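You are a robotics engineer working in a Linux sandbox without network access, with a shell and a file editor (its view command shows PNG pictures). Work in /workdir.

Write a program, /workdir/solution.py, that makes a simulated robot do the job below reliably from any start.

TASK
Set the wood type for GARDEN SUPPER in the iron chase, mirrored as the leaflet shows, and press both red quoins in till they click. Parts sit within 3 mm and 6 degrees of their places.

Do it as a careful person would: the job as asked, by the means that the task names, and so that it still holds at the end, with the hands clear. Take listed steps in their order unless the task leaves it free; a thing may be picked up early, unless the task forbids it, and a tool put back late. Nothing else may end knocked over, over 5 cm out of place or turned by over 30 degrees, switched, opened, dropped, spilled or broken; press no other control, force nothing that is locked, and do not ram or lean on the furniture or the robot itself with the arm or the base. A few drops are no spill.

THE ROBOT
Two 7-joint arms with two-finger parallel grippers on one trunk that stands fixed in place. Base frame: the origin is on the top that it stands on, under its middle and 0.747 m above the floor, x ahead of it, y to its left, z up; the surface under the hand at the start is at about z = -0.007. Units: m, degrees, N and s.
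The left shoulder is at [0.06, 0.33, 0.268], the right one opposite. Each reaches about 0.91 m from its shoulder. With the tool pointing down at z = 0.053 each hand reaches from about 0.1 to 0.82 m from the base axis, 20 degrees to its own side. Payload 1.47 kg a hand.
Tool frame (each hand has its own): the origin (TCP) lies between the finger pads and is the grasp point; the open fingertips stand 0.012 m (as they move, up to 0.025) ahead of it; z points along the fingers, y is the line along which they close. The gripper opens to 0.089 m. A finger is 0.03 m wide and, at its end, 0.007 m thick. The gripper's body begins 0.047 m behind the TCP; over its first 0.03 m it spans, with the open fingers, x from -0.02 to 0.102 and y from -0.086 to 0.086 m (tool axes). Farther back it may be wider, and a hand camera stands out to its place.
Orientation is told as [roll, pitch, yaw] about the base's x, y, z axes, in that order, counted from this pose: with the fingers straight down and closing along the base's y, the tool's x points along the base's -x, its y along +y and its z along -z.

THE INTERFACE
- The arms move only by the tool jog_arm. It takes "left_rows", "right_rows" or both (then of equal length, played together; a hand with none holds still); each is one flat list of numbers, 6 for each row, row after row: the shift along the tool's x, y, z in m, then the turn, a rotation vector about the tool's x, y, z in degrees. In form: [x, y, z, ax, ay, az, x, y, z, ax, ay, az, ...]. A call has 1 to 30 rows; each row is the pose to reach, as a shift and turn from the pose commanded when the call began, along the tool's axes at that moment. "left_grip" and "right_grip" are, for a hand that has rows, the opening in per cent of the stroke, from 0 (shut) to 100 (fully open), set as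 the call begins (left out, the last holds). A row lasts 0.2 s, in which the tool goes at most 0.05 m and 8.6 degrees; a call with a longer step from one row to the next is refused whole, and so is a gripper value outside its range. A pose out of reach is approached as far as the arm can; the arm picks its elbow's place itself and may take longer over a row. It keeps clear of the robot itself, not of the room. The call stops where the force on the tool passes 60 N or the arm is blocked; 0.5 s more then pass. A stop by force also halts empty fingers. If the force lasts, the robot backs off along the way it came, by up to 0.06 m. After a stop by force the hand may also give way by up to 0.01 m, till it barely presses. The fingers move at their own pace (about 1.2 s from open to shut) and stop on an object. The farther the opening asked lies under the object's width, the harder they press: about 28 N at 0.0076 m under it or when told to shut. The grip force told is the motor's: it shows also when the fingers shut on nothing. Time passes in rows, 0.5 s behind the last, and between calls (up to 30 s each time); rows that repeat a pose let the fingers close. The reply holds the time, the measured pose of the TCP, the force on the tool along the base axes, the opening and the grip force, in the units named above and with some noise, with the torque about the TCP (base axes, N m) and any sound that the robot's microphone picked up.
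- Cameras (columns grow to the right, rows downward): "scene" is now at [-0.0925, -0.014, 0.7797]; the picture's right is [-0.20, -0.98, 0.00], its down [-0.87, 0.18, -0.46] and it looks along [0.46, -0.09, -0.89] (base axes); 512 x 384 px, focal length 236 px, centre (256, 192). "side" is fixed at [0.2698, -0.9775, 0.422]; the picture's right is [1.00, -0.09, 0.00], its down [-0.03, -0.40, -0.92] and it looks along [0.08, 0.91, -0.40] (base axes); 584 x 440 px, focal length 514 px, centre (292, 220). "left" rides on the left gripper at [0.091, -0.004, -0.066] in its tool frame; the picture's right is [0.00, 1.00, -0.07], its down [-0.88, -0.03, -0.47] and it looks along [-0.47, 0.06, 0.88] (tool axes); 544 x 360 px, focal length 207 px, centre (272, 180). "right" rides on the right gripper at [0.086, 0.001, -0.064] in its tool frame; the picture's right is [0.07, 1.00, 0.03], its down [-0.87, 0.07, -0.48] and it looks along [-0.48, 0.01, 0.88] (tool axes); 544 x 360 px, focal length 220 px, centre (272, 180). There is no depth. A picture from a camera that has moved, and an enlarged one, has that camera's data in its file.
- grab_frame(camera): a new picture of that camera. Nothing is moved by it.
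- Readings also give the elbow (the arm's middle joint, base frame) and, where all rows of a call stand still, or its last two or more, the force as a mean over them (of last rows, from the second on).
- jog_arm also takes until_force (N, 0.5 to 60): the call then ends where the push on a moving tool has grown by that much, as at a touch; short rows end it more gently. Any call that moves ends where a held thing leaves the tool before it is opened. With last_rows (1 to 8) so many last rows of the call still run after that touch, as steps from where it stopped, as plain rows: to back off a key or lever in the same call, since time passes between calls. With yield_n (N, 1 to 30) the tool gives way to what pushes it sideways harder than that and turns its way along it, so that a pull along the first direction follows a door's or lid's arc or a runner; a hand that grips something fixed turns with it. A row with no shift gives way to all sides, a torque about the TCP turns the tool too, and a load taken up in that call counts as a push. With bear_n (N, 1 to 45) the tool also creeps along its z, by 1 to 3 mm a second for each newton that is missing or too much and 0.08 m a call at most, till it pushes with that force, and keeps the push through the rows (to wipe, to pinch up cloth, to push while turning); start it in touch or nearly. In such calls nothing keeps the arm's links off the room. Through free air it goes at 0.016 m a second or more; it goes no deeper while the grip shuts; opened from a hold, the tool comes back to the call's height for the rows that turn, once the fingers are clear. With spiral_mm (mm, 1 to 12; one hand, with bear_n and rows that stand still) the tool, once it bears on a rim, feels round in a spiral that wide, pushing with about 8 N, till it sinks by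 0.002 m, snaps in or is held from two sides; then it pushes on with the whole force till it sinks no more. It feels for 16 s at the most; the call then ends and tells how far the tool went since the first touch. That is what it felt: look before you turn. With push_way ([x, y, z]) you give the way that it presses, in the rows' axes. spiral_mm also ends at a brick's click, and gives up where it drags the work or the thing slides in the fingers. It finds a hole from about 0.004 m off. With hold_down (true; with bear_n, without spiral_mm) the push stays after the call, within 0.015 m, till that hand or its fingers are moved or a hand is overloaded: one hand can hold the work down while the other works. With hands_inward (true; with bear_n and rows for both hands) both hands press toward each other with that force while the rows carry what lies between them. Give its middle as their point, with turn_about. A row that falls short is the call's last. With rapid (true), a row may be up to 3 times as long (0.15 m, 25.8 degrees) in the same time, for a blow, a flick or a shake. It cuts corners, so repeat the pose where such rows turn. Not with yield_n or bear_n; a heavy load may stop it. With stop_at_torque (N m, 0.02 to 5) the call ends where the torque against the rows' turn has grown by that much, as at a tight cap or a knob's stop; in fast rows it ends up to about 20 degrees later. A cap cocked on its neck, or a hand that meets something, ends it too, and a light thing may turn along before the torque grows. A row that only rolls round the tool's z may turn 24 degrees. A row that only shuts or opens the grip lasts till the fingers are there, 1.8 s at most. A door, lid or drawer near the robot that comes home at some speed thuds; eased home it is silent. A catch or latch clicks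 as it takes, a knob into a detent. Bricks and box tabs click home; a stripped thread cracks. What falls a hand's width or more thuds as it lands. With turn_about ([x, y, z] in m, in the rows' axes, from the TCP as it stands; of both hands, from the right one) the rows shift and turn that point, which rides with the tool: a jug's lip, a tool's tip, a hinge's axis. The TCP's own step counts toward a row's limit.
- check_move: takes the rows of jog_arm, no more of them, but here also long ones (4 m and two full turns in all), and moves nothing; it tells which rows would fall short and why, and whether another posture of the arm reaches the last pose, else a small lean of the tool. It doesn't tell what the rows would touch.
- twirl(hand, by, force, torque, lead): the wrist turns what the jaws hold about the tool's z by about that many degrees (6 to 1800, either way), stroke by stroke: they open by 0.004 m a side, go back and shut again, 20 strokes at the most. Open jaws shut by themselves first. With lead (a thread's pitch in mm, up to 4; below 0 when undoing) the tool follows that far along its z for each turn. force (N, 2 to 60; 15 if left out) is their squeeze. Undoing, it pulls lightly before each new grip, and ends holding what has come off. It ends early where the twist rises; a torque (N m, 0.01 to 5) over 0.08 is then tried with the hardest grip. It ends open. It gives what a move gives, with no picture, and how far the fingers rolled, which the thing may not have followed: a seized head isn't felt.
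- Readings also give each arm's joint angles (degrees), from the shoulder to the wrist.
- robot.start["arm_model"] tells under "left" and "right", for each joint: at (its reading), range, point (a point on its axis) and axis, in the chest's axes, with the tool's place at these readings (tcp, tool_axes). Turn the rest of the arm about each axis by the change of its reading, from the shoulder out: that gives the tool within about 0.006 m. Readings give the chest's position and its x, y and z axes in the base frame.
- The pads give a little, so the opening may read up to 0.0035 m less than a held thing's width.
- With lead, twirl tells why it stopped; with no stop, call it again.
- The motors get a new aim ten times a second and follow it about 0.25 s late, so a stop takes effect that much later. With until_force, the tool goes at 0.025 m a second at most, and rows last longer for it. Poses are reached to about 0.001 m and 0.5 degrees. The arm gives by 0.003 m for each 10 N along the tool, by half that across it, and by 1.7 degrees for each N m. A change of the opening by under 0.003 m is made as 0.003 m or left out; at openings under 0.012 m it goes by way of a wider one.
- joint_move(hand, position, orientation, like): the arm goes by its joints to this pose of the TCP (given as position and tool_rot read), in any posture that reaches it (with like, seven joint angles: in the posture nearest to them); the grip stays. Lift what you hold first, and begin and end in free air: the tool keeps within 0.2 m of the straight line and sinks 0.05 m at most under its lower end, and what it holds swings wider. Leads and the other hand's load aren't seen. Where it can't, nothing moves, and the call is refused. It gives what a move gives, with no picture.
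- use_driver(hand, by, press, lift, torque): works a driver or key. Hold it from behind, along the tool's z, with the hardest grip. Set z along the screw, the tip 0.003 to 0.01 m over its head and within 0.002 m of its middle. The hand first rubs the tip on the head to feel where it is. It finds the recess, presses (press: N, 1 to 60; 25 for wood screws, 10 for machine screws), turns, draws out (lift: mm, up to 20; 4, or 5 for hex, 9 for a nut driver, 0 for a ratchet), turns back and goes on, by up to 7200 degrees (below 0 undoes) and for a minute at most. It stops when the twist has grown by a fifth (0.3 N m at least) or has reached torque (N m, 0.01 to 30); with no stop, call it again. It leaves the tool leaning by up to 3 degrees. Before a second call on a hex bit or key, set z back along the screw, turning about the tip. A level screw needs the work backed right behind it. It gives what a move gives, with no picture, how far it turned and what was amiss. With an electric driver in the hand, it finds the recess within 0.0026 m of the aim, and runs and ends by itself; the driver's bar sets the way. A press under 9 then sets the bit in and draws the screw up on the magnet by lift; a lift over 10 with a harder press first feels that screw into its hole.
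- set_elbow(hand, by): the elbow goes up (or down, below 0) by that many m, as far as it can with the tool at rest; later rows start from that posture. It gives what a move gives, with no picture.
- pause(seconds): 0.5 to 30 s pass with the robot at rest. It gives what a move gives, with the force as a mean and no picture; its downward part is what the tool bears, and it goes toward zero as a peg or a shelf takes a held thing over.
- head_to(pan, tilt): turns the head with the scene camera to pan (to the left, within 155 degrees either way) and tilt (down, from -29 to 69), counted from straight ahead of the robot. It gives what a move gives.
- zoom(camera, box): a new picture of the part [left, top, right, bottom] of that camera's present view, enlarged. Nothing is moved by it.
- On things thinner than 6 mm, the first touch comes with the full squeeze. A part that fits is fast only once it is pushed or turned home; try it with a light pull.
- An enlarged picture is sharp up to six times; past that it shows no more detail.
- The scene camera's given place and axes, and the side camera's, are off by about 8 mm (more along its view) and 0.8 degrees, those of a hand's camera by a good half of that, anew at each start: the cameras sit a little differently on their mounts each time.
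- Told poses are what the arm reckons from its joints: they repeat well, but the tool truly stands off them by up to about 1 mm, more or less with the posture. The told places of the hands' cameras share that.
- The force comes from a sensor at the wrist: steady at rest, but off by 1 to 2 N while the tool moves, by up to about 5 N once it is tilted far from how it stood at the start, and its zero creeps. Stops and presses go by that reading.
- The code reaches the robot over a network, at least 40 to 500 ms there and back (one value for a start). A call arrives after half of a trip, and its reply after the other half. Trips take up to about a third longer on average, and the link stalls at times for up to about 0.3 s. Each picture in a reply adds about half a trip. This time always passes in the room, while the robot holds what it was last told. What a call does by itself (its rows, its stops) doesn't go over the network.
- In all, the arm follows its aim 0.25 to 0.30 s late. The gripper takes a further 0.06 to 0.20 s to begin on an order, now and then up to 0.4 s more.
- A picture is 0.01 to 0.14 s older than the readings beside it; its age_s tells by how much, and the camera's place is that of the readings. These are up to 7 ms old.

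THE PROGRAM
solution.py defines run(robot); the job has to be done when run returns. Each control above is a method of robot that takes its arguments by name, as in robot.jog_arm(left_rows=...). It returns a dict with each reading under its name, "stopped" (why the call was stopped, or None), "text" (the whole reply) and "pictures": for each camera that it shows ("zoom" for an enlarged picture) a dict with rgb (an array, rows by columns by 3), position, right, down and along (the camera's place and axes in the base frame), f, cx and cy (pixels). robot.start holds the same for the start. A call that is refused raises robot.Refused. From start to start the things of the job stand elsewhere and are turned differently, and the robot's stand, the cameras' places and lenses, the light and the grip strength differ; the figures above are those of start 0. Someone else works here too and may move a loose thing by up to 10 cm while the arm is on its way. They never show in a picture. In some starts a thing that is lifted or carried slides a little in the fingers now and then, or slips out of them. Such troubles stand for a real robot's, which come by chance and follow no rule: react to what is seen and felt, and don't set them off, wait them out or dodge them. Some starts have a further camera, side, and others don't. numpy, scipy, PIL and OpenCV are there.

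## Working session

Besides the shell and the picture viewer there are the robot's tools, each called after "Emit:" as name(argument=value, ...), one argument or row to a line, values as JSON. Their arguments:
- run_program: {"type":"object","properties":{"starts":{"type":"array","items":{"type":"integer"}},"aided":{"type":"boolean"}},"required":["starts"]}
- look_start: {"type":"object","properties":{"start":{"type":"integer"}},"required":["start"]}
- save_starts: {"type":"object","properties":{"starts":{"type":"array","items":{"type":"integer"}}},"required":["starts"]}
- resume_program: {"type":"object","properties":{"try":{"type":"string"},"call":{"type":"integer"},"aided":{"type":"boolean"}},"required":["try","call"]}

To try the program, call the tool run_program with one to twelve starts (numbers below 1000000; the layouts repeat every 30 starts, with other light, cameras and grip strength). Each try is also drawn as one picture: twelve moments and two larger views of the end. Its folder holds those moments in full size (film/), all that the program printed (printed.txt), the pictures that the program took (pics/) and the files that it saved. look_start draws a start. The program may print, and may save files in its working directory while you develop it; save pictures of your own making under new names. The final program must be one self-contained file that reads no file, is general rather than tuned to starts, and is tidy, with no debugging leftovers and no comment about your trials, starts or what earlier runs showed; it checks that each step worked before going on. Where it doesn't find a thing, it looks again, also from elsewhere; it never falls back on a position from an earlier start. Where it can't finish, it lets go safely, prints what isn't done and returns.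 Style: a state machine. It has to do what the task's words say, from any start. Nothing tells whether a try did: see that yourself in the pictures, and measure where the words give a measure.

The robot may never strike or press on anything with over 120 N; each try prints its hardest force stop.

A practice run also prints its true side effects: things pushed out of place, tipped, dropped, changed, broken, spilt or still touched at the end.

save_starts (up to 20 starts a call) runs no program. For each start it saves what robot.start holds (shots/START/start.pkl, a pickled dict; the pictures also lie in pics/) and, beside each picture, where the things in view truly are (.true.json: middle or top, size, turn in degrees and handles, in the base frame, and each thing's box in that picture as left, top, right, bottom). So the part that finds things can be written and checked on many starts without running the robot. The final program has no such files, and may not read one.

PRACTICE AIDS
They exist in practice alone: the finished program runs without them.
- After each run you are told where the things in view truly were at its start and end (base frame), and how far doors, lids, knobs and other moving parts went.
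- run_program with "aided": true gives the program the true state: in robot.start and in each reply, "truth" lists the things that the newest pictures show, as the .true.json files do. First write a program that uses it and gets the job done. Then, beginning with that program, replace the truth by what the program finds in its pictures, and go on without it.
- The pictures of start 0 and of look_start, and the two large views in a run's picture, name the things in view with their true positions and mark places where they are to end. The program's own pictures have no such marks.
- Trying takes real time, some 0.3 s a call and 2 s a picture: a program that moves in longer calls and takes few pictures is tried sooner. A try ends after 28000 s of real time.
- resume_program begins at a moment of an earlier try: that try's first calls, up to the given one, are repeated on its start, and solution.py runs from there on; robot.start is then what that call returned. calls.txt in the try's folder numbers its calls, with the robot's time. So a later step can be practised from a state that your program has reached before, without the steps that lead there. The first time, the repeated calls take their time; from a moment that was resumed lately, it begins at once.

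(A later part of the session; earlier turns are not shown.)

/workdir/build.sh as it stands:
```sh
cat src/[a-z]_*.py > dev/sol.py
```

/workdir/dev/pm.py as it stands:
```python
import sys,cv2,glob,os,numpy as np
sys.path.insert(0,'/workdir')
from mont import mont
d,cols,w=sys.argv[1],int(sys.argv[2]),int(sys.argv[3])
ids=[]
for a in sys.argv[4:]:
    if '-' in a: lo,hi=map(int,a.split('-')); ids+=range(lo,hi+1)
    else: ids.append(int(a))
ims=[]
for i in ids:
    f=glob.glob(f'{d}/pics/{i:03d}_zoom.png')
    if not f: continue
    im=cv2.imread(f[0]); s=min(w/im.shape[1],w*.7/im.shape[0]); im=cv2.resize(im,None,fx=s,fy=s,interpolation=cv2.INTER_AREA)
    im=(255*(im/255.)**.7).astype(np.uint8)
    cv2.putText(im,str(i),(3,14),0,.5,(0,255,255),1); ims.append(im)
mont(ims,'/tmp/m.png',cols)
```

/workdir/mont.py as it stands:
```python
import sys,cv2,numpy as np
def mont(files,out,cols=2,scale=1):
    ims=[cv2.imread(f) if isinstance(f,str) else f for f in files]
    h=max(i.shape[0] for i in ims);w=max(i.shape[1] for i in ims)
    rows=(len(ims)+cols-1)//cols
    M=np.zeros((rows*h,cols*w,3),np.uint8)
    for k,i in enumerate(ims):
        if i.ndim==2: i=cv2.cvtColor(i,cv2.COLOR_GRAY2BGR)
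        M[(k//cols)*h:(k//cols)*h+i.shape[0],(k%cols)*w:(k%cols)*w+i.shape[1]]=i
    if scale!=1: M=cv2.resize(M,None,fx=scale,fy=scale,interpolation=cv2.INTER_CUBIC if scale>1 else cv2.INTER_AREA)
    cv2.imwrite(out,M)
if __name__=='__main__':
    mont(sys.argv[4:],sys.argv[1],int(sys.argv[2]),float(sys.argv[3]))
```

View /tmp/m.png

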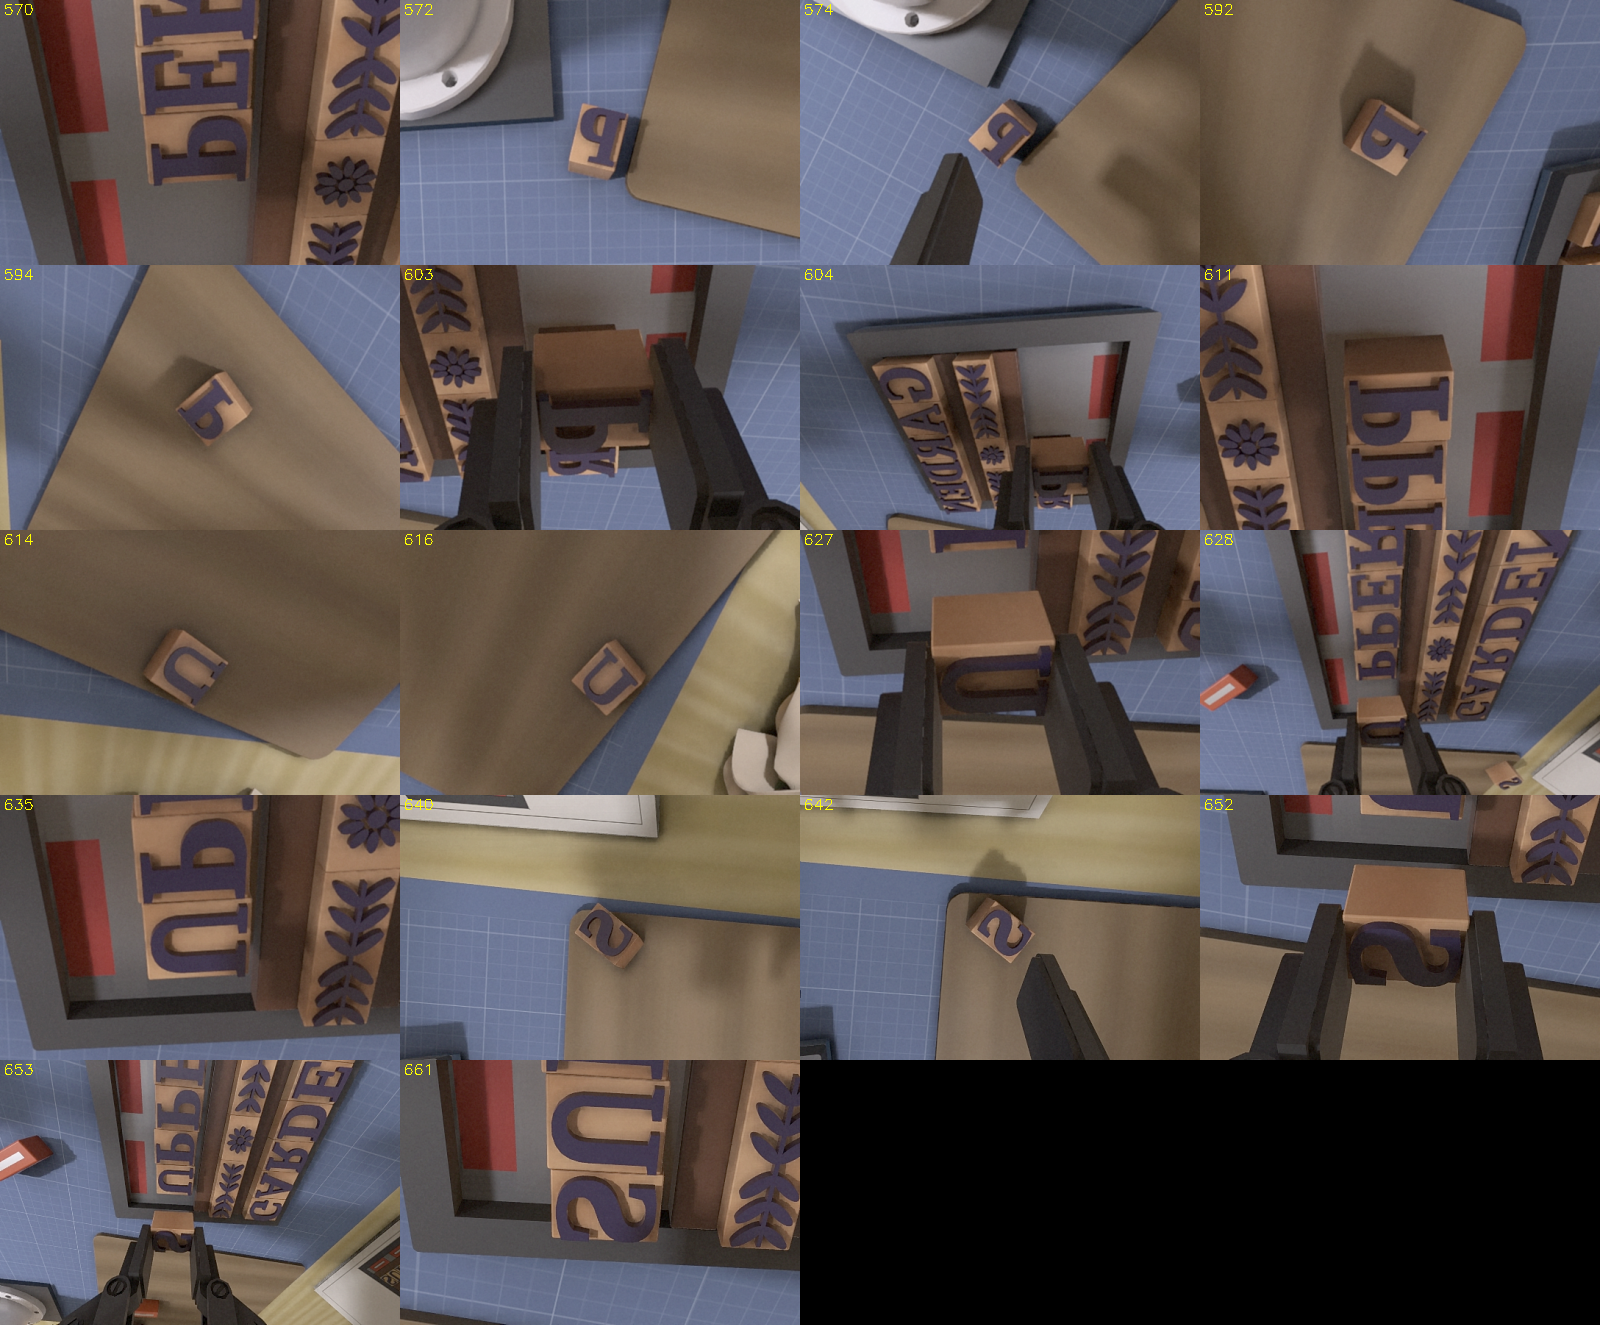

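```bash
cd /workdir && python3 dev/pm.py runs/043_start163 5 340 662-772
```

```text
(no output)
```

View /tmp/m.png

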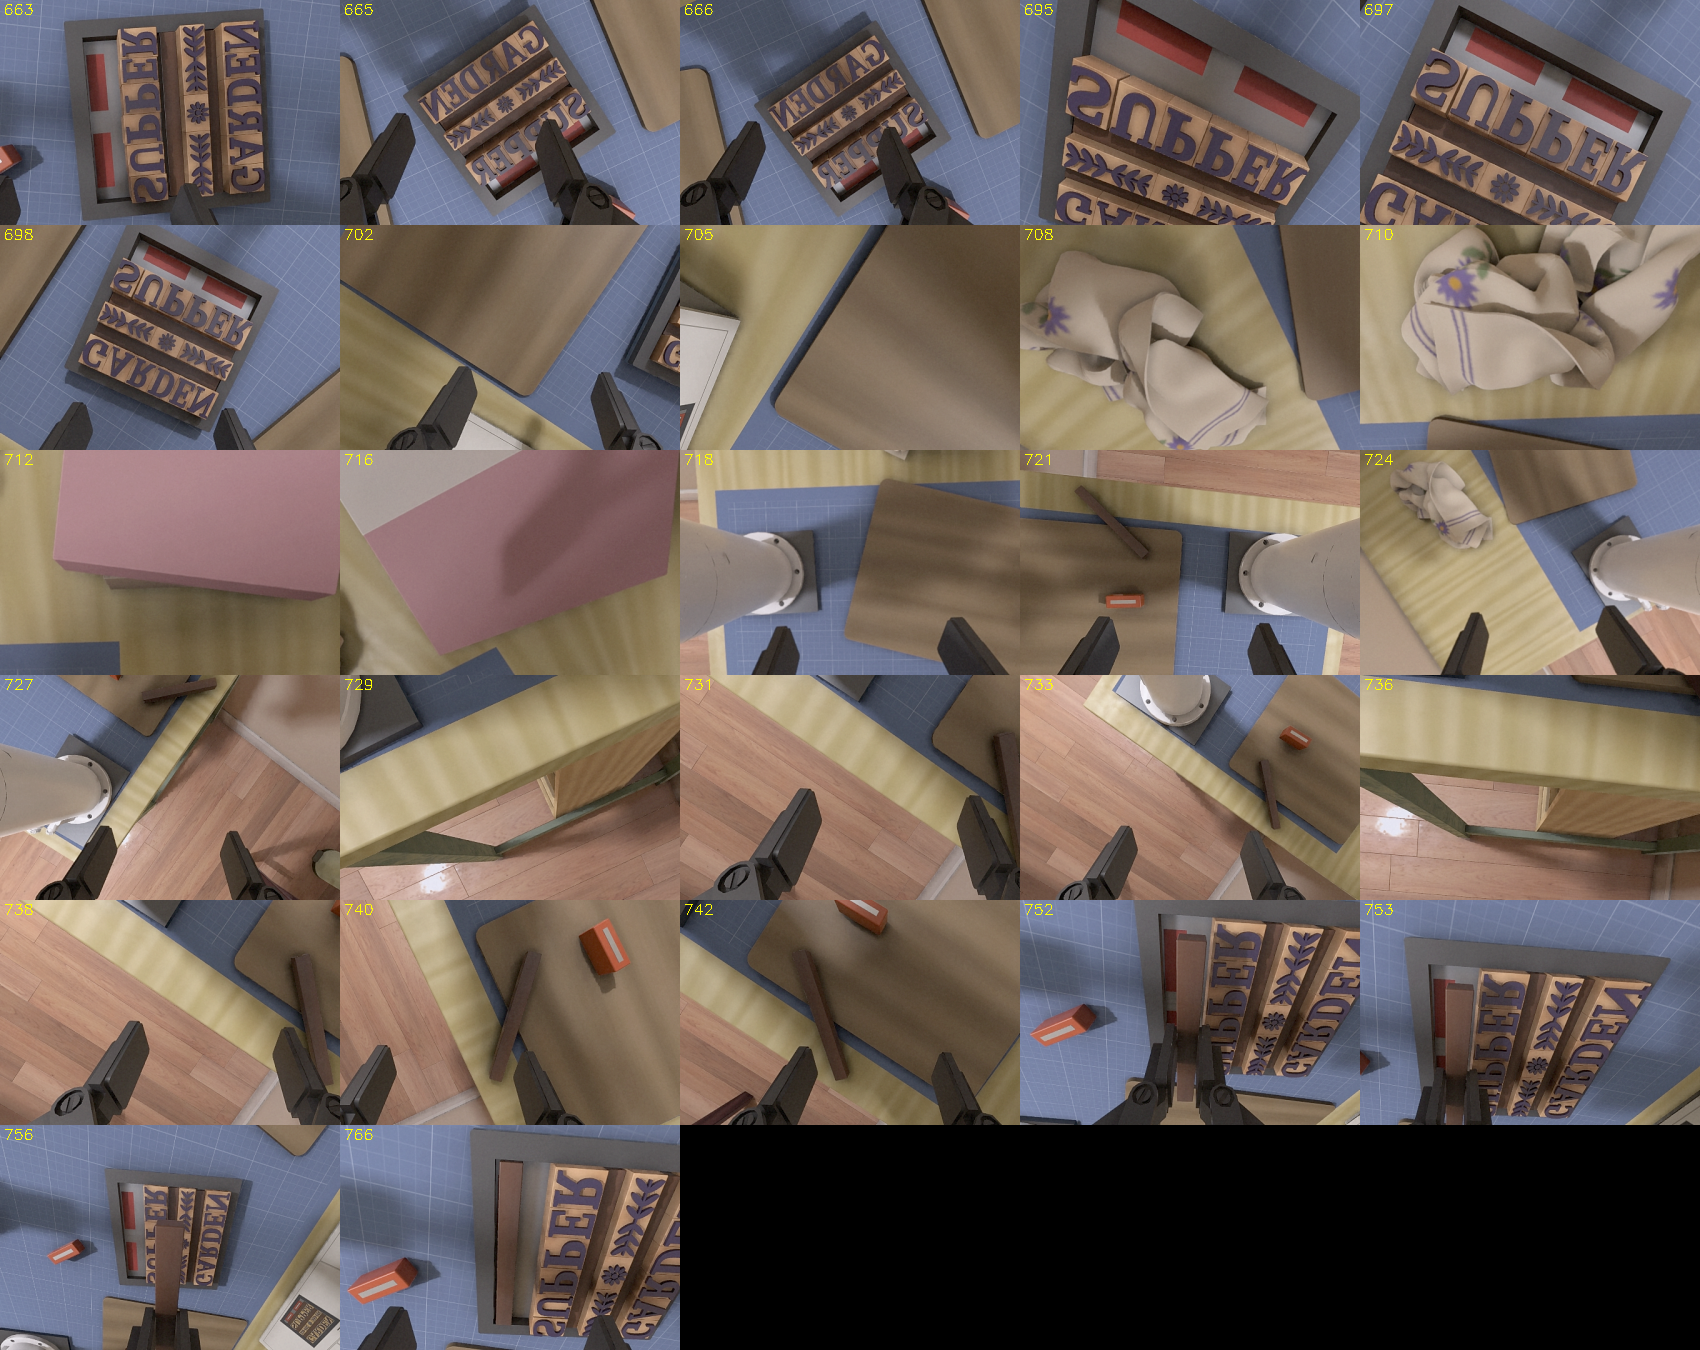

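```bash
cd /workdir && python3 dev/pm.py runs/043_start163 4 420 767-890
```

```text
(no output)
```

View /tmp/m.png

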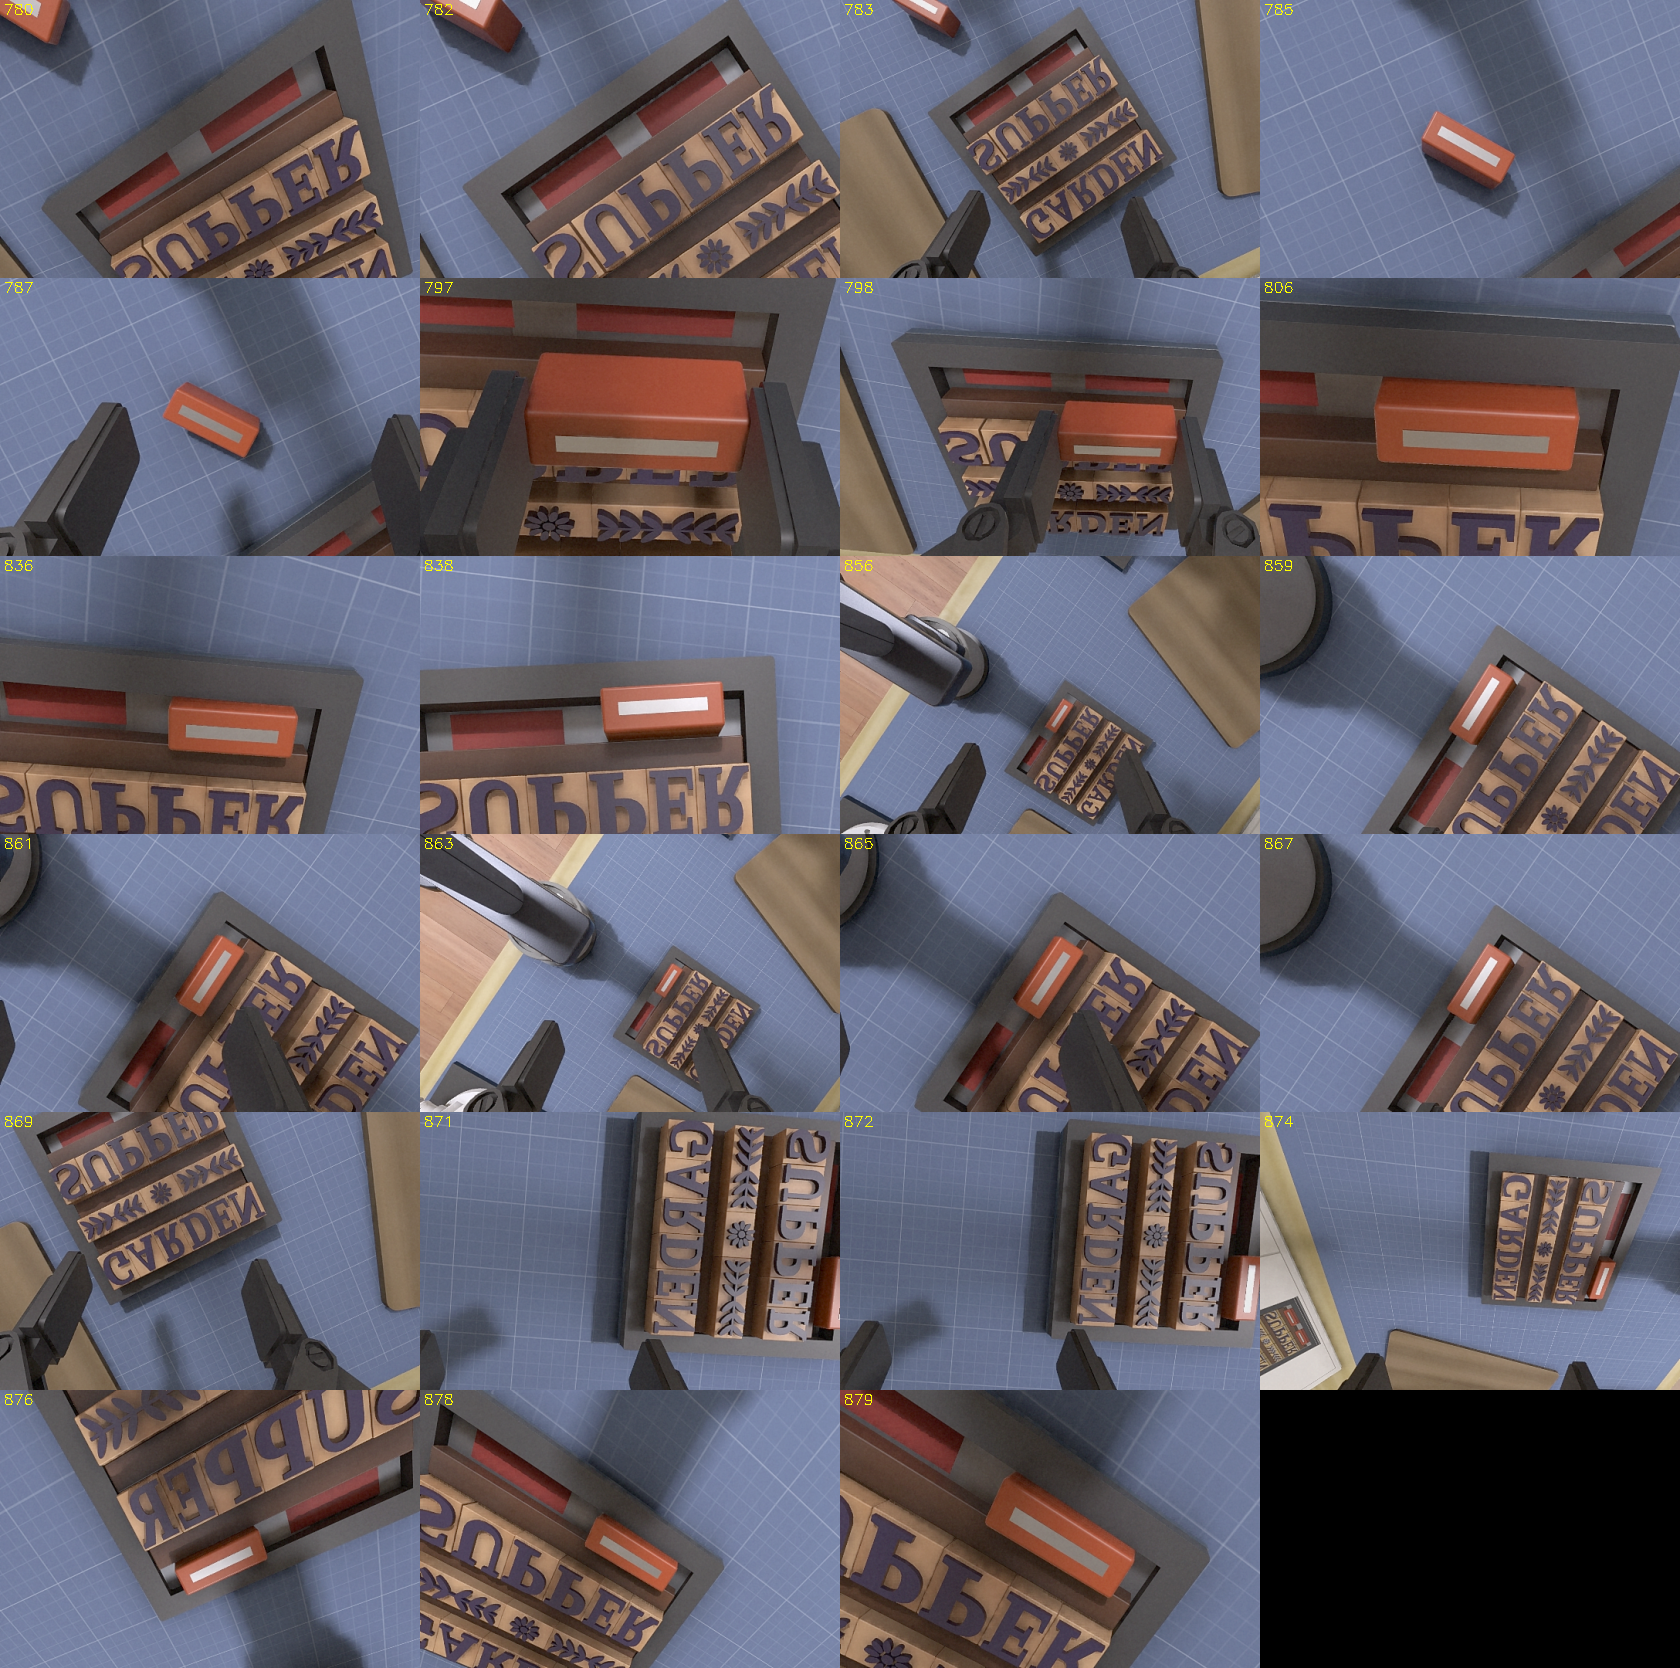

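```bash
cd /workdir && sed -n 1,236p src/e_arm.py && cat > solution.py <<'EOF'
def run(robot):
    print(robot.start["text"][:1500])
EOF
```

```text
# ---------------------------------------------------------------- the robot

DOWN = np.diag([-1.0, 1.0, -1.0, 1.0])  # the tool pointing down and closing along y
STROKE = 88.7 * MM
FINGER_HALF_WIDTH = 15 * MM
TIP_THICKNESS = 7.3 * MM
SHUT_TIP = 5.5 * MM                     # from the TCP to where a shut fingertip pushes
RIB_THICKNESS = 14 * MM                 # of a finger with the rib on its back
RIB_START = 7 * MM                      # from the fingertip
WRIST = np.array([(0, 0, -165, 42), (0, 0, -210, 42), (0, 0, -255, 45)]) * MM  # spheres, in the tool frame
SLIP = "left the tool"                  # in the reason for a stop
MOST_INWARD = 98                        # degrees that an arm may turn toward the mast
MOST_FOLD = 168                         # degrees of the elbow, for a move by the joints
ELBOW_ROOM = 0.26                       # that an arm may take up outside its shoulder at the most
ROOM_WALL = Box.between((0, -1.5, -0.1), (0.5, 1.5, 1.5))  # with its face at x = 0


def tip_length(opening):
    """How far the fingertips stand ahead of the TCP; they swing on links."""
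    return np.sqrt((55 * MM) ** 2 - (opening / 2 - 9 * MM) ** 2) - 30 * MM


def hand_spheres(opening):
    """Points and spheres (x, y, z, radius) that outline the hand, in the tool frame."""
    gap, tip = opening / 2, tip_length(opening)
    pad = grid(np.linspace(-1, 1, 7) * FINGER_HALF_WIDTH, (0, TIP_THICKNESS), np.arange(0, -33, -8) * MM, [0])
    rib = grid((-7.5 * MM, 0, 7.5 * MM), [RIB_THICKNESS], np.arange(0, -25, -6) * MM - RIB_START, [0])
    links = np.array([(-6, 8, -42, 11), (6, 8, -42, 11), (0, 26, -61, 12), (0, 38, -72, 12)]) * MM
    body = np.array([(0, 22, -72, 31), (0, 15, -112, 37)]) * MM
    side = np.vstack([np.vstack([pad, rib, links]) + (0, gap, tip, 0), body])
    camera_and_motor = np.array([(95, 0, -78, 21), (60, 0, -110, 10), (-40, 0, -105, 26)]) * MM
    return np.vstack([side, side * (1, -1, 1, 1), camera_and_motor, WRIST])


def finger_screens(opening):
    """What the fingers hide from the hand's camera, in the tool frame."""
    gap, tip = opening / 2, tip_length(opening)
    pieces = [(FINGER_HALF_WIDTH, -0.6 * MM, RIB_THICKNESS, 0), (17 * MM, -2 * MM, 45 * MM, 34 * MM)]
    return [Box.between((-x - MM, sign * (gap + inner), -0.1), (x + MM, sign * (gap + outer), tip + MM - start))
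            for x, inner, outer, start in pieces for sign in (-1, 1)]


class Link:
    """The robot's controls, its newest readings, what it has heard and whether it has felt a thing slip out."""

    def __init__(self, robot):
        self.robot = robot
        self.readings = dict(robot.start)
        self.sounds = []
        self.slipped = False

    def call(self, control, **arguments):
        reply = getattr(self.robot, control)(**arguments)
        self.readings.update(reply)
        self.sounds += [line for line in reply["text"].splitlines() if line.startswith("heard")]
        self.slipped |= SLIP in (reply["stopped"] or "")
        return reply


class Camera:
    """One of the robot's cameras. `carrier` gives the pose of what it rides on, `screens` what rides along."""

    def __init__(self, link, name, carrier=lambda: np.eye(4), screens=lambda: []):
        self.link, self.name, self.carrier, self.screens = link, name, carrier, screens
        self.mount = np.eye(4)
        self.frame = self.whole()
        self.on_carrier = inv(carrier()) @ self.frame.told

    def _view(self, picture):
        return View(picture, self.mount, [box.moved(self.carrier()) for box in self.screens()])

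    def whole(self):
        return self._view(self.link.call("grab_frame", camera=self.name)["pictures"][self.name])

    def preview(self, carrier):
        """The camera's geometry with its carrier at that pose."""
        self.frame.told, self.frame.mount = carrier @ self.on_carrier, self.mount
        self.frame.screens = [box.moved(carrier) for box in self.screens()]
        return self.frame

    def close_up(self, points):
        """An enlarged picture of the part of the view that these points span."""
        pixels = self.preview(self.carrier()).project(points)
        low = np.clip(pixels.min(axis=0), 0, self.frame.size - 40)
        high = np.clip(pixels.max(axis=0), low + 40, self.frame.size)
        reply = self.link.call("zoom", camera=self.name, box=[int(edge) for edge in (*low, *high)])
        return self._view(reply["pictures"]["zoom"])


class Arm:
    """One arm: its readings, its kinematics and its plain moves. `aim` follows the commanded pose."""

    def __init__(self, link, name):
        self.link, self.name = link, name
        model = link.readings["arm_model"][name]
        chest = shift(*link.readings["chest position"])
        chest[:3, :3] = Rotation.from_matrix(np.transpose(link.readings["chest axes"])).as_matrix()
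        self.rest_joints, self.limits = np.array(model["at"]), np.array(model["range"])
        self.points, self.axes = apply(chest, model["point"]), unit(np.array(model["axis"]) @ chest[:3, :3].T)
        self.rest_tool = chest @ shift(*model["tcp"])
        self.rest_tool[:3, :3] @= Rotation.from_matrix(np.transpose(model["tool_axes"])).as_matrix()
        self.shoulder = self.points[0]
        self.side = np.sign(self.shoulder[1])
        self.walls = [ROOM_WALL.moved(shift(*self.shoulder[:2]) @ turn(z=90 * self.side) @ shift(ELBOW_ROOM))]
        self.parking = shift(*self.shoulder + (0.25, 0.07 * self.side, 0.21)) @ turn(z=180) @ DOWN
        self.camera = Camera(link, name, lambda: self.pose, lambda: finger_screens(self.opening))
        self.aim = self.pose

    def reading(self, what):
        return np.array(self.link.readings[f"{self.name}_{what}"], float)

    @property
    def pose(self):
        pose = shift(*self.reading("position"))
        pose[:3, :3] = Rotation.from_euler("xyz", self.reading("tool_rot"), degrees=True).as_matrix()
        return pose @ DOWN

    @property
    def joints(self):
        return self.reading("joint angles")

    @property
    def opening(self):
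        return float(self.reading("gripper_width"))

    @property
    def force(self):
        return self.reading("ft_force")

    def chain(self, joints):
        """The tool's pose at these joint angles, with a point on each joint's axis and the axes."""
        rotation, offset, points, axes = np.eye(3), np.zeros(3), [], []
        for point, axis, angle in zip(self.points, self.axes, np.radians(joints - self.rest_joints)):
            points.append(rotation @ point + offset)
            axes.append(rotation @ axis)
            rotation = rotation @ cv2.Rodrigues(axis * angle)[0]
            offset = points[-1] - rotation @ point
        moved = shift(*offset)
        moved[:3, :3] = rotation
        return moved @ self.rest_tool, np.array(points), np.array(axes)

    def solve(self, pose):
        """Joint angles for a pose, with the elbow up and in; None if it is out of reach."""
        out = apply(pose, (0, 0, -0.25)) - self.shoulder
        inward = self.axes[0, 2] * np.degrees(np.arctan2(out[1], out[0]))
        best, best_slack = None, 1.0
        for twist in (0, 25, -25, 50, -50) if inward < MOST_INWARD else ():
            joints = np.array([inward - twist, 0, twist, 115, 0, 65, 0])
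            joints[6] = yaw_of(inv(self.chain(joints)[0]) @ pose) * np.sign(self.axes[6] @ self.rest_tool[:3, 2])
            joints = self.solve_near(joints, pose)
            if joints is not None and self.elbow_gap(joints) > 0 and self.slack(joints) > best_slack:
                best, best_slack = joints, self.slack(joints) + 3
            if best_slack > 12:
                break
        return best

    def solve_near(self, joints, pose):
        """Joint angles for a pose that are near these and have the same twist of the upper arm; or None."""
        for _ in range(20):
            tool, points, axes = self.chain(joints)
            miss = np.r_[pose[:3, 3] - tool[:3, 3], 0.2 * cv2.Rodrigues(pose[:3, :3] @ tool[:3, :3].T)[0].ravel()]
            if norm(miss) < 0.3 * MM:
                return wrap(joints - self.limits.mean(axis=1)) + self.limits.mean(axis=1)
            slopes = np.hstack([np.cross(axes, tool[:3, 3] - points), 0.2 * axes]).T * [1, 1, 0, 1, 1, 1, 1]
            step = np.degrees(slopes.T @ np.linalg.solve(slopes @ slopes.T + 1e-4 * np.eye(6), miss))
            joints = joints + step * min(1, 30 / abs(step).max())
        return None

    def slack(self, joints):
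        """Degrees left to the nearest end of a joint, or till the wrist is all but stretched."""
        return min((joints - self.limits[:, 0]).min(), (self.limits[:, 1] - joints).min(), joints[5] - 8)

    def elbow_gap(self, joints):
        """How far the upper arm and the elbow keep from the walls beside the arm."""
        _, points, axes = self.chain(joints)
        outline = [points[2], points[3] - 0.07 * axes[3], points[3] + 0.07 * axes[3]]
        return min(wall.distance(outline).min() for wall in self.walls) - 0.06

    def _rows(self, poses):
        legs = [inv(self.aim) @ pose for pose in poses]
        return {f"{self.name}_rows": [float(value) for leg in legs for value in (*leg[:3, 3], *rotvec(leg))]}

    def move(self, *path, step=0.04, opening=None, **options):
        """Moves the tool through these poses on straight lines. Returns why it was stopped, or None."""
        poses = [self.aim]
        for start, end in zip((self.aim, *path), path):
            count = int(max(norm(end[:3, 3] - start[:3, 3]) / step, angle_between(start, end) / 8)) + 1
            poses += [between(start, end, k / count) for k in range(1, count + 1)]
        if opening is not None:
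            options[f"{self.name}_grip"] = float(np.clip(100 * opening / STROKE, 0, 100))
        for first in range(1, len(poses), 30):
            rows = poses[first:first + 30]
            stopped = self.link.call("jog_arm", **self._rows(rows), **options)["stopped"]
            if stopped:
                self.aim = self._nearest_on(poses) if "row's line" in stopped else self.pose
                return stopped
            self.aim = rows[-1]
        return None

    def _nearest_on(self, poses):
        here = self.pose
        steps = [between(a, b, part) for a, b in zip(poses, poses[1:]) for part in np.linspace(0, 1, 11)]
        return min(steps, key=lambda pose: norm((pose - here)[:3, 3]) + 0.02 * np.linalg.norm((pose - here)[:3, :3]))

    def set_opening(self, opening):
        """Opens or shuts the fingers and waits for them."""
        for _ in range(3):
            before = self.opening
            self.move(self.aim, opening=opening)
            if abs(self.opening - opening) < 2 * MM or abs(self.opening - before) < 0.3 * MM or self.squeezes:
                return

    def shut_on(self, width):
        """Shuts the fingers; returns whether they hold something of that width."""
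        self.set_opening(width - 10 * MM)
        return self.squeezes and abs(self.opening - width) < 3.5 * MM

    @property
    def squeezes(self):
        return self.reading("grasp_force") > 8

    def reaches(self, *path):
        return "fall short" not in self.link.call("check_move", **self._rows(path))["text"]

    def swing(self, pose, joints):
        """Goes to a pose by the joints. Returns why it did not get there, or None."""
        angles = Rotation.from_matrix((pose @ DOWN)[:3, :3]).as_euler("xyz", degrees=True)
        try:
            stopped = self.link.call("joint_move", hand=self.name, position=pose[:3, 3].tolist(),
                                     orientation=angles.tolist(), like=joints.tolist())["stopped"]
        except self.link.robot.Refused:
            return "refused"
        self.aim = self.pose if stopped else pose
        return stopped
```

Emit:
resume_program(
  try="043_start163",
  call=750,
)

```text
start 163: the program ran to its end; ended at 1482 s after 0 calls; force stops 0; side effects: forme quoin1 is still touched; picture: runs/044_start163/film.png
truly, at the start (base frame, m): iron chase middle [0.323, 0.002, 0.003], turned -83.0 degrees; letter g block middle [0.489, 0.029, 0.005], turned 159.0 degrees; letter a block middle [0.389, 0.142, 0.009], turned -73.0 degrees; letter r block middle [0.221, 0.247, 0.012], turned -61.0 degrees; letter d block middle [0.468, -0.082, 0.005], turned 109.0 degrees; letter e block middle [0.169, -0.305, 0.005], turned -100.0 degrees; letter n block middle [0.375, 0.25, 0.012], turned 66.0 degrees; spacing strip middle [0.36, -0.211, 0.006], turned 88.0 degrees; leaf block middle [0.47, 0.144, 0.01], turned 109.0 degrees; daisy block middle [0.1, -0.241, 0.005], turned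 -30.0 degrees; leaf block middle [0.232, 0.148, 0.005], turned 68.0 degrees; spacing strip middle [0.431, -0.273, 0.006], turned -131.0 degrees; letter s block middle [0.496, -0.168, 0.012], turned -36.0 degrees; letter u block middle [0.369, 0.411, 0.012], turned 65.0 degrees; letter p block middle [0.378, 0.344, 0.012], turned 149.0 degrees; letter p block middle [0.163, 0.246, 0.005], turned -17.0 degrees
truly, at the end (base frame, m): iron chase middle [0.325, 0.007, 0.003], turned -83.0 degrees; letter g block middle [0.387, -0.042, 0.014], turned -83.0 degrees; letter a block middle [0.384, -0.018, 0.014], turned -83.0 degrees; letter r block middle [0.381, 0.005, 0.014], turned -83.0 degrees; letter d block middle [0.378, 0.028, 0.014], turned -83.0 degrees; letter e block middle [0.299, 0.041, 0.014], turned -83.0 degrees; letter n block middle [0.373, 0.071, 0.014], turned -83.0 degrees; spacing strip middle [0.358, 0.01, 0.009], turned -83.0 degrees; leaf block middle [0.347, -0.032, 0.014], turned 97.0 degrees; daisy block middle [0.342, 0.01, 0.014], turned 97.0 degrees; leaf block middle [0.336, 0.051, 0.014], turned -83.0 degrees; spacing strip middle [0.325, 0.007, 0.009], turned 97.0 degrees; letter s block middle [0.311, -0.054, 0.014], turned -83.0 degrees; letter u block middle [0.308, -0.029, 0.014], turned -83.0 degrees; letter p block middle [0.302, 0.02, 0.014], turned -83.0 degrees; letter p block middle [0.305, -0.005, 0.014], turned -83.0 degrees
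clock: 1482.0
left_position: [0.3107, 0.3999, 0.4779]
left_tool_rot: [0.1, -0.1, -180.0]
left_ft_force: [0.0, -0.7, 0.7]
left_torque: [0.11, 0.0, -0.01]
left_gripper_width: 0.0887
left_grasp_force: 0.1
left_joint angles: [-15.0, -32.9, -0.4, 104.4, -0.1, 108.7, -15.3]
left_elbow: [-0.0511, 0.3011, 0.5419]
right_position: [0.2567, 0.0326, 0.0488]
right_tool_rot: [0.0, 0.1, -81.9]
right_ft_force: [0.3, 0.3, 0.3]
right_torque: [-0.02, 0.08, 0.02]
right_gripper_width: 0.0
right_grasp_force: 11.7
right_joint angles: [60.5, 8.3, 0.9, 140.9, -0.2, 30.7, -36.5]
right_elbow: [0.106, -0.2471, 0.5499]
right joints allow a turn about the tool's z of: [220.0, -140.0]
chest position: [0.0, -0.0001, 0.268]
chest axes: [[1.0, 0.0, 0.0], [0.0, 1.0, 0.0], [0.0, 0.0, 1.0]]
head pan, tilt: [0.1, 61.9]
stopped in row 14 (right hand): the force on the tool changed by as much as was asked; the commanded pose now lies on the row's line, as far along as the tool got
```

```bash
cd /workdir && sed -n '738,793p;816,834p' runs/043_start163/calls.txt | awk '{printf "%s:%s:%s ", $1,$2,substr($4,1,5)} END{print ""}' | fold -w 200; cat > solution.py <<'EOF'
def run(robot):
    for line in robot.start["text"].splitlines():
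        if not line.startswith(("left", "chest", "head", "right_joint", "right_elbow", "right joints", "right_torque")):
            print(line)
EOF
```

```text
738:1458.5:jog_a 739:1460.2:jog_a 740:1463.2:jog_a 741:1464.1:jog_a 742:1465.3:jog_a 743:1467.4:jog_a 744:1468.9:jog_a 745:1469.0:zoom 746:1471.2:jog_a 747:1473.7:joint 748:1474.8:jog_a 749:1478.6:jog
_a 750:1482.0:jog_a 751:1482.9:jog_a 752:1484.0:jog_a 753:1484.9:joint 754:1486.0:jog_a 755:1489.8:jog_a 756:1495.0:jog_a 757:1496.7:jog_a 758:1497.6:joint 759:1498.7:jog_a 760:1502.5:jog_a 761:1507.7
:jog_a 762:1509.0:jog_a 763:1511.1:jog_a 764:1515.4:joint 765:1515.5:check 766:1517.0:jog_a 767:1520.0:jog_a 768:1520.9:jog_a 769:1522.4:jog_a 770:1524.0:jog_a 771:1525.3:jog_a 772:1526.5:jog_a 773:15
27.6:joint 774:1527.7:zoom 775:1529.3:joint 776:1529.4:zoom 777:1546.3:joint 778:1546.5:check 779:1547.9:jog_a 780:1550.8:jog_a 781:1552.3:jog_a 782:1553.7:jog_a 783:1555.8:joint 784:1556.9:jog_a 785:
1557.0:check 786:1559.0:jog_a 787:1560.3:jog_a 788:1561.7:joint 789:1562.7:jog_a 790:1562.8:check 791:1564.5:jog_a 792:1566.2:jog_a 793:1569.8:joint 816:1642.8:zoom 817:1645.0:jog_a 818:1651.8:joint 8
19:1652.9:jog_a 820:1657.0:jog_a 821:1660.3:jog_a 822:1662.0:jog_a 823:1663.2:joint 824:1664.3:jog_a 825:1668.5:jog_a 826:1672.7:jog_a 827:1674.3:jog_a 828:1675.6:joint 829:1676.7:jog_a 830:1680.8:jog
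_a 831:1686.1:jog_a 832:1687.4:jog_a 833:1689.5:jog_a 834:1697.2:joint 
```

Emit:
resume_program(
  try="043_start163",
  call=751,
)

```text
start 163: the program ran to its end; ended at 1483 s after 0 calls; force stops 0; side effects: the hand isn't clear of forme quoin1; picture: runs/045_start163/film.png
truly, at the start (base frame, m): iron chase middle [0.323, 0.002, 0.003], turned -83.0 degrees; letter g block middle [0.489, 0.029, 0.005], turned 159.0 degrees; letter a block middle [0.389, 0.142, 0.009], turned -73.0 degrees; letter r block middle [0.221, 0.247, 0.012], turned -61.0 degrees; letter d block middle [0.468, -0.082, 0.005], turned 109.0 degrees; letter e block middle [0.169, -0.305, 0.005], turned -100.0 degrees; letter n block middle [0.375, 0.25, 0.012], turned 66.0 degrees; spacing strip middle [0.36, -0.211, 0.006], turned 88.0 degrees; leaf block middle [0.47, 0.144, 0.01], turned 109.0 degrees; daisy block middle [0.1, -0.241, 0.005], turned -30.0 degrees; leaf block middle [0.232, 0.148, 0.005], turned 68.0 degrees; spacing strip middle [0.431, -0.273, 0.006], turned -131.0 degrees; letter s block middle [0.496, -0.168, 0.012], turned -36.0 degrees; letter u block middle [0.369, 0.411, 0.012], turned 65.0 degrees; letter p block middle [0.378, 0.344, 0.012], turned 149.0 degrees; letter p block middle [0.163, 0.246, 0.005], turned -17.0 degrees
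truly, at the end (base frame, m): iron chase middle [0.325, 0.007, 0.003], turned -83.0 degrees; letter g block middle [0.387, -0.042, 0.014], turned -83.0 degrees; letter a block middle [0.384, -0.018, 0.014], turned -83.0 degrees; letter r block middle [0.381, 0.005, 0.014], turned -83.0 degrees; letter d block middle [0.378, 0.028, 0.014], turned -83.0 degrees; letter e block middle [0.299, 0.041, 0.014], turned -83.0 degrees; letter n block middle [0.373, 0.071, 0.014], turned -83.0 degrees; spacing strip middle [0.358, 0.01, 0.009], turned -83.0 degrees; leaf block middle [0.347, -0.032, 0.014], turned 97.0 degrees; daisy block middle [0.342, 0.01, 0.014], turned 97.0 degrees; leaf block middle [0.336, 0.051, 0.014], turned -83.0 degrees; spacing strip middle [0.325, 0.007, 0.009], turned 97.0 degrees; letter s block middle [0.311, -0.054, 0.014], turned -83.0 degrees; letter u block middle [0.308, -0.029, 0.014], turned -83.0 degrees; letter p block middle [0.302, 0.02, 0.014], turned -83.0 degrees; letter p block middle [0.305, -0.005, 0.014], turned -83.0 degrees
clock: 1482.9
right_position: [0.2564, 0.0314, 0.0632]
right_tool_rot: [0.0, 0.1, -81.9]
right_ft_force: [0.2, -0.4, -0.3]
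right_gripper_width: 0.002
right_grasp_force: 0.1
stopped in row 2 (right hand): the held thing left the tool; the commanded pose is now the measured one
```

Emit:
resume_program(
  try="043_start163",
  call=739,
)

```text
start 163: the program ran to its end; ended at 1460 s after 0 calls; force stops 0; side effects: forme quoin1 is still touched; picture: runs/046_start163/film.png
truly, at the start (base frame, m): iron chase middle [0.323, 0.002, 0.003], turned -83.0 degrees; letter g block middle [0.489, 0.029, 0.005], turned 159.0 degrees; letter a block middle [0.389, 0.142, 0.009], turned -73.0 degrees; letter r block middle [0.221, 0.247, 0.012], turned -61.0 degrees; letter d block middle [0.468, -0.082, 0.005], turned 109.0 degrees; letter e block middle [0.169, -0.305, 0.005], turned -100.0 degrees; letter n block middle [0.375, 0.25, 0.012], turned 66.0 degrees; spacing strip middle [0.36, -0.211, 0.006], turned 88.0 degrees; leaf block middle [0.47, 0.144, 0.01], turned 109.0 degrees; daisy block middle [0.1, -0.241, 0.005], turned -30.0 degrees; leaf block middle [0.232, 0.148, 0.005], turned 68.0 degrees; spacing strip middle [0.431, -0.273, 0.006], turned -131.0 degrees; letter s block middle [0.496, -0.168, 0.012], turned -36.0 degrees; letter u block middle [0.369, 0.411, 0.012], turned 65.0 degrees; letter p block middle [0.378, 0.344, 0.012], turned 149.0 degrees; letter p block middle [0.163, 0.246, 0.005], turned -17.0 degrees
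truly, at the end (base frame, m): iron chase middle [0.324, 0.005, 0.003], turned -82.0 degrees; letter g block middle [0.386, -0.043, 0.014], turned -82.0 degrees; letter a block middle [0.383, -0.019, 0.014], turned -82.0 degrees; letter r block middle [0.38, 0.004, 0.014], turned -82.0 degrees; letter d block middle [0.377, 0.027, 0.014], turned -82.0 degrees; letter e block middle [0.297, 0.039, 0.014], turned -82.0 degrees; letter n block middle [0.371, 0.07, 0.014], turned -82.0 degrees; spacing strip middle [0.357, 0.009, 0.009], turned -82.0 degrees; leaf block middle [0.346, -0.033, 0.014], turned 98.0 degrees; daisy block middle [0.34, 0.008, 0.014], turned 98.0 degrees; leaf block middle [0.335, 0.05, 0.014], turned -82.0 degrees; spacing strip middle [0.324, 0.006, 0.009], turned 98.0 degrees; letter s block middle [0.311, -0.056, 0.014], turned -82.0 degrees; letter u block middle [0.307, -0.031, 0.014], turned -82.0 degrees; letter p block middle [0.3, 0.018, 0.014], turned -82.0 degrees; letter p block middle [0.304, -0.006, 0.014], turned -82.0 degrees
clock: 1460.2
right_position: [0.2574, 0.0318, 0.043]
right_tool_rot: [-0.3, -2.8, 7.7]
right_ft_force: [0.2, -0.2, -0.9]
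right_gripper_width: 0.0493
right_grasp_force: 23.6
```

```bash
cd /workdir && cat src/t_*.py 2>/dev/null | head -150; cat mk.sh; cat dev/ed.py | head -30
```

```text
sh build.sh; cat dev/sol.py dev/tail.py > solution.py; python3 -c "import solution"

def sub(f, a, b):
    s = open(f).read(); assert s.count(a) == 1, (f, a, s.count(a)); open(f, 'w').write(s.replace(a, b))
def between(f, a, b, new):
    s = open(f).read(); i = s.index(a); j = s.index(b, i) if b else len(s); open(f, 'w').write(s[:i] + new + s[j:])
A,B,C,D,E,F,G,H = ['/workdir/src/' + n + '.py' for n in 'a_base b_shapes c_view d_find e_arm f_room g_plan h_job'.split()]
T = '/workdir/dev/tail.py'
```

Emit:
resume_program(
  try="043_start163",
  call=740,
)

```text
start 163: the program ran to its end; ended at 1463 s after 0 calls; force stops 0; side effects: forme quoin1 is still touched; picture: runs/047_start163/film.png
truly, at the start (base frame, m): iron chase middle [0.323, 0.002, 0.003], turned -83.0 degrees; letter g block middle [0.489, 0.029, 0.005], turned 159.0 degrees; letter a block middle [0.389, 0.142, 0.009], turned -73.0 degrees; letter r block middle [0.221, 0.247, 0.012], turned -61.0 degrees; letter d block middle [0.468, -0.082, 0.005], turned 109.0 degrees; letter e block middle [0.169, -0.305, 0.005], turned -100.0 degrees; letter n block middle [0.375, 0.25, 0.012], turned 66.0 degrees; spacing strip middle [0.36, -0.211, 0.006], turned 88.0 degrees; leaf block middle [0.47, 0.144, 0.01], turned 109.0 degrees; daisy block middle [0.1, -0.241, 0.005], turned -30.0 degrees; leaf block middle [0.232, 0.148, 0.005], turned 68.0 degrees; spacing strip middle [0.431, -0.273, 0.006], turned -131.0 degrees; letter s block middle [0.496, -0.168, 0.012], turned -36.0 degrees; letter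 u block middle [0.369, 0.411, 0.012], turned 65.0 degrees; letter p block middle [0.378, 0.344, 0.012], turned 149.0 degrees; letter p block middle [0.163, 0.246, 0.005], turned -17.0 degrees
truly, at the end (base frame, m): iron chase middle [0.324, 0.006, 0.003], turned -82.0 degrees; letter g block middle [0.386, -0.043, 0.014], turned -82.0 degrees; letter a block middle [0.383, -0.019, 0.014], turned -82.0 degrees; letter r block middle [0.38, 0.004, 0.014], turned -82.0 degrees; letter d block middle [0.377, 0.027, 0.014], turned -82.0 degrees; letter e block middle [0.297, 0.04, 0.014], turned -82.0 degrees; letter n block middle [0.371, 0.07, 0.014], turned -82.0 degrees; spacing strip middle [0.357, 0.009, 0.009], turned -82.0 degrees; leaf block middle [0.346, -0.033, 0.014], turned 98.0 degrees; daisy block middle [0.341, 0.009, 0.014], turned 98.0 degrees; leaf block middle [0.335, 0.05, 0.014], turned -82.0 degrees; spacing strip middle [0.324, 0.006, 0.009], turned 98.0 degrees; letter s block middle [0.31, -0.056, 0.014], turned -82.0 degrees; letter u block middle [0.307, -0.031, 0.014], turned -82.0 degrees; letter p block middle [0.3, 0.018, 0.014], turned -82.0 degrees; letter p block middle [0.304, -0.006, 0.014], turned -82.0 degrees
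clock: 1463.2
right_position: [0.2582, 0.0315, 0.0399]
right_tool_rot: [-0.2, -2.8, 7.7]
right_ft_force: [-0.1, 0.3, -0.1]
right_gripper_width: 0.0493
right_grasp_force: 23.6
stopped in row 12 (right hand): the force on the tool changed by as much as was asked; the commanded pose now lies on the row's line, as far along as the tool got
```

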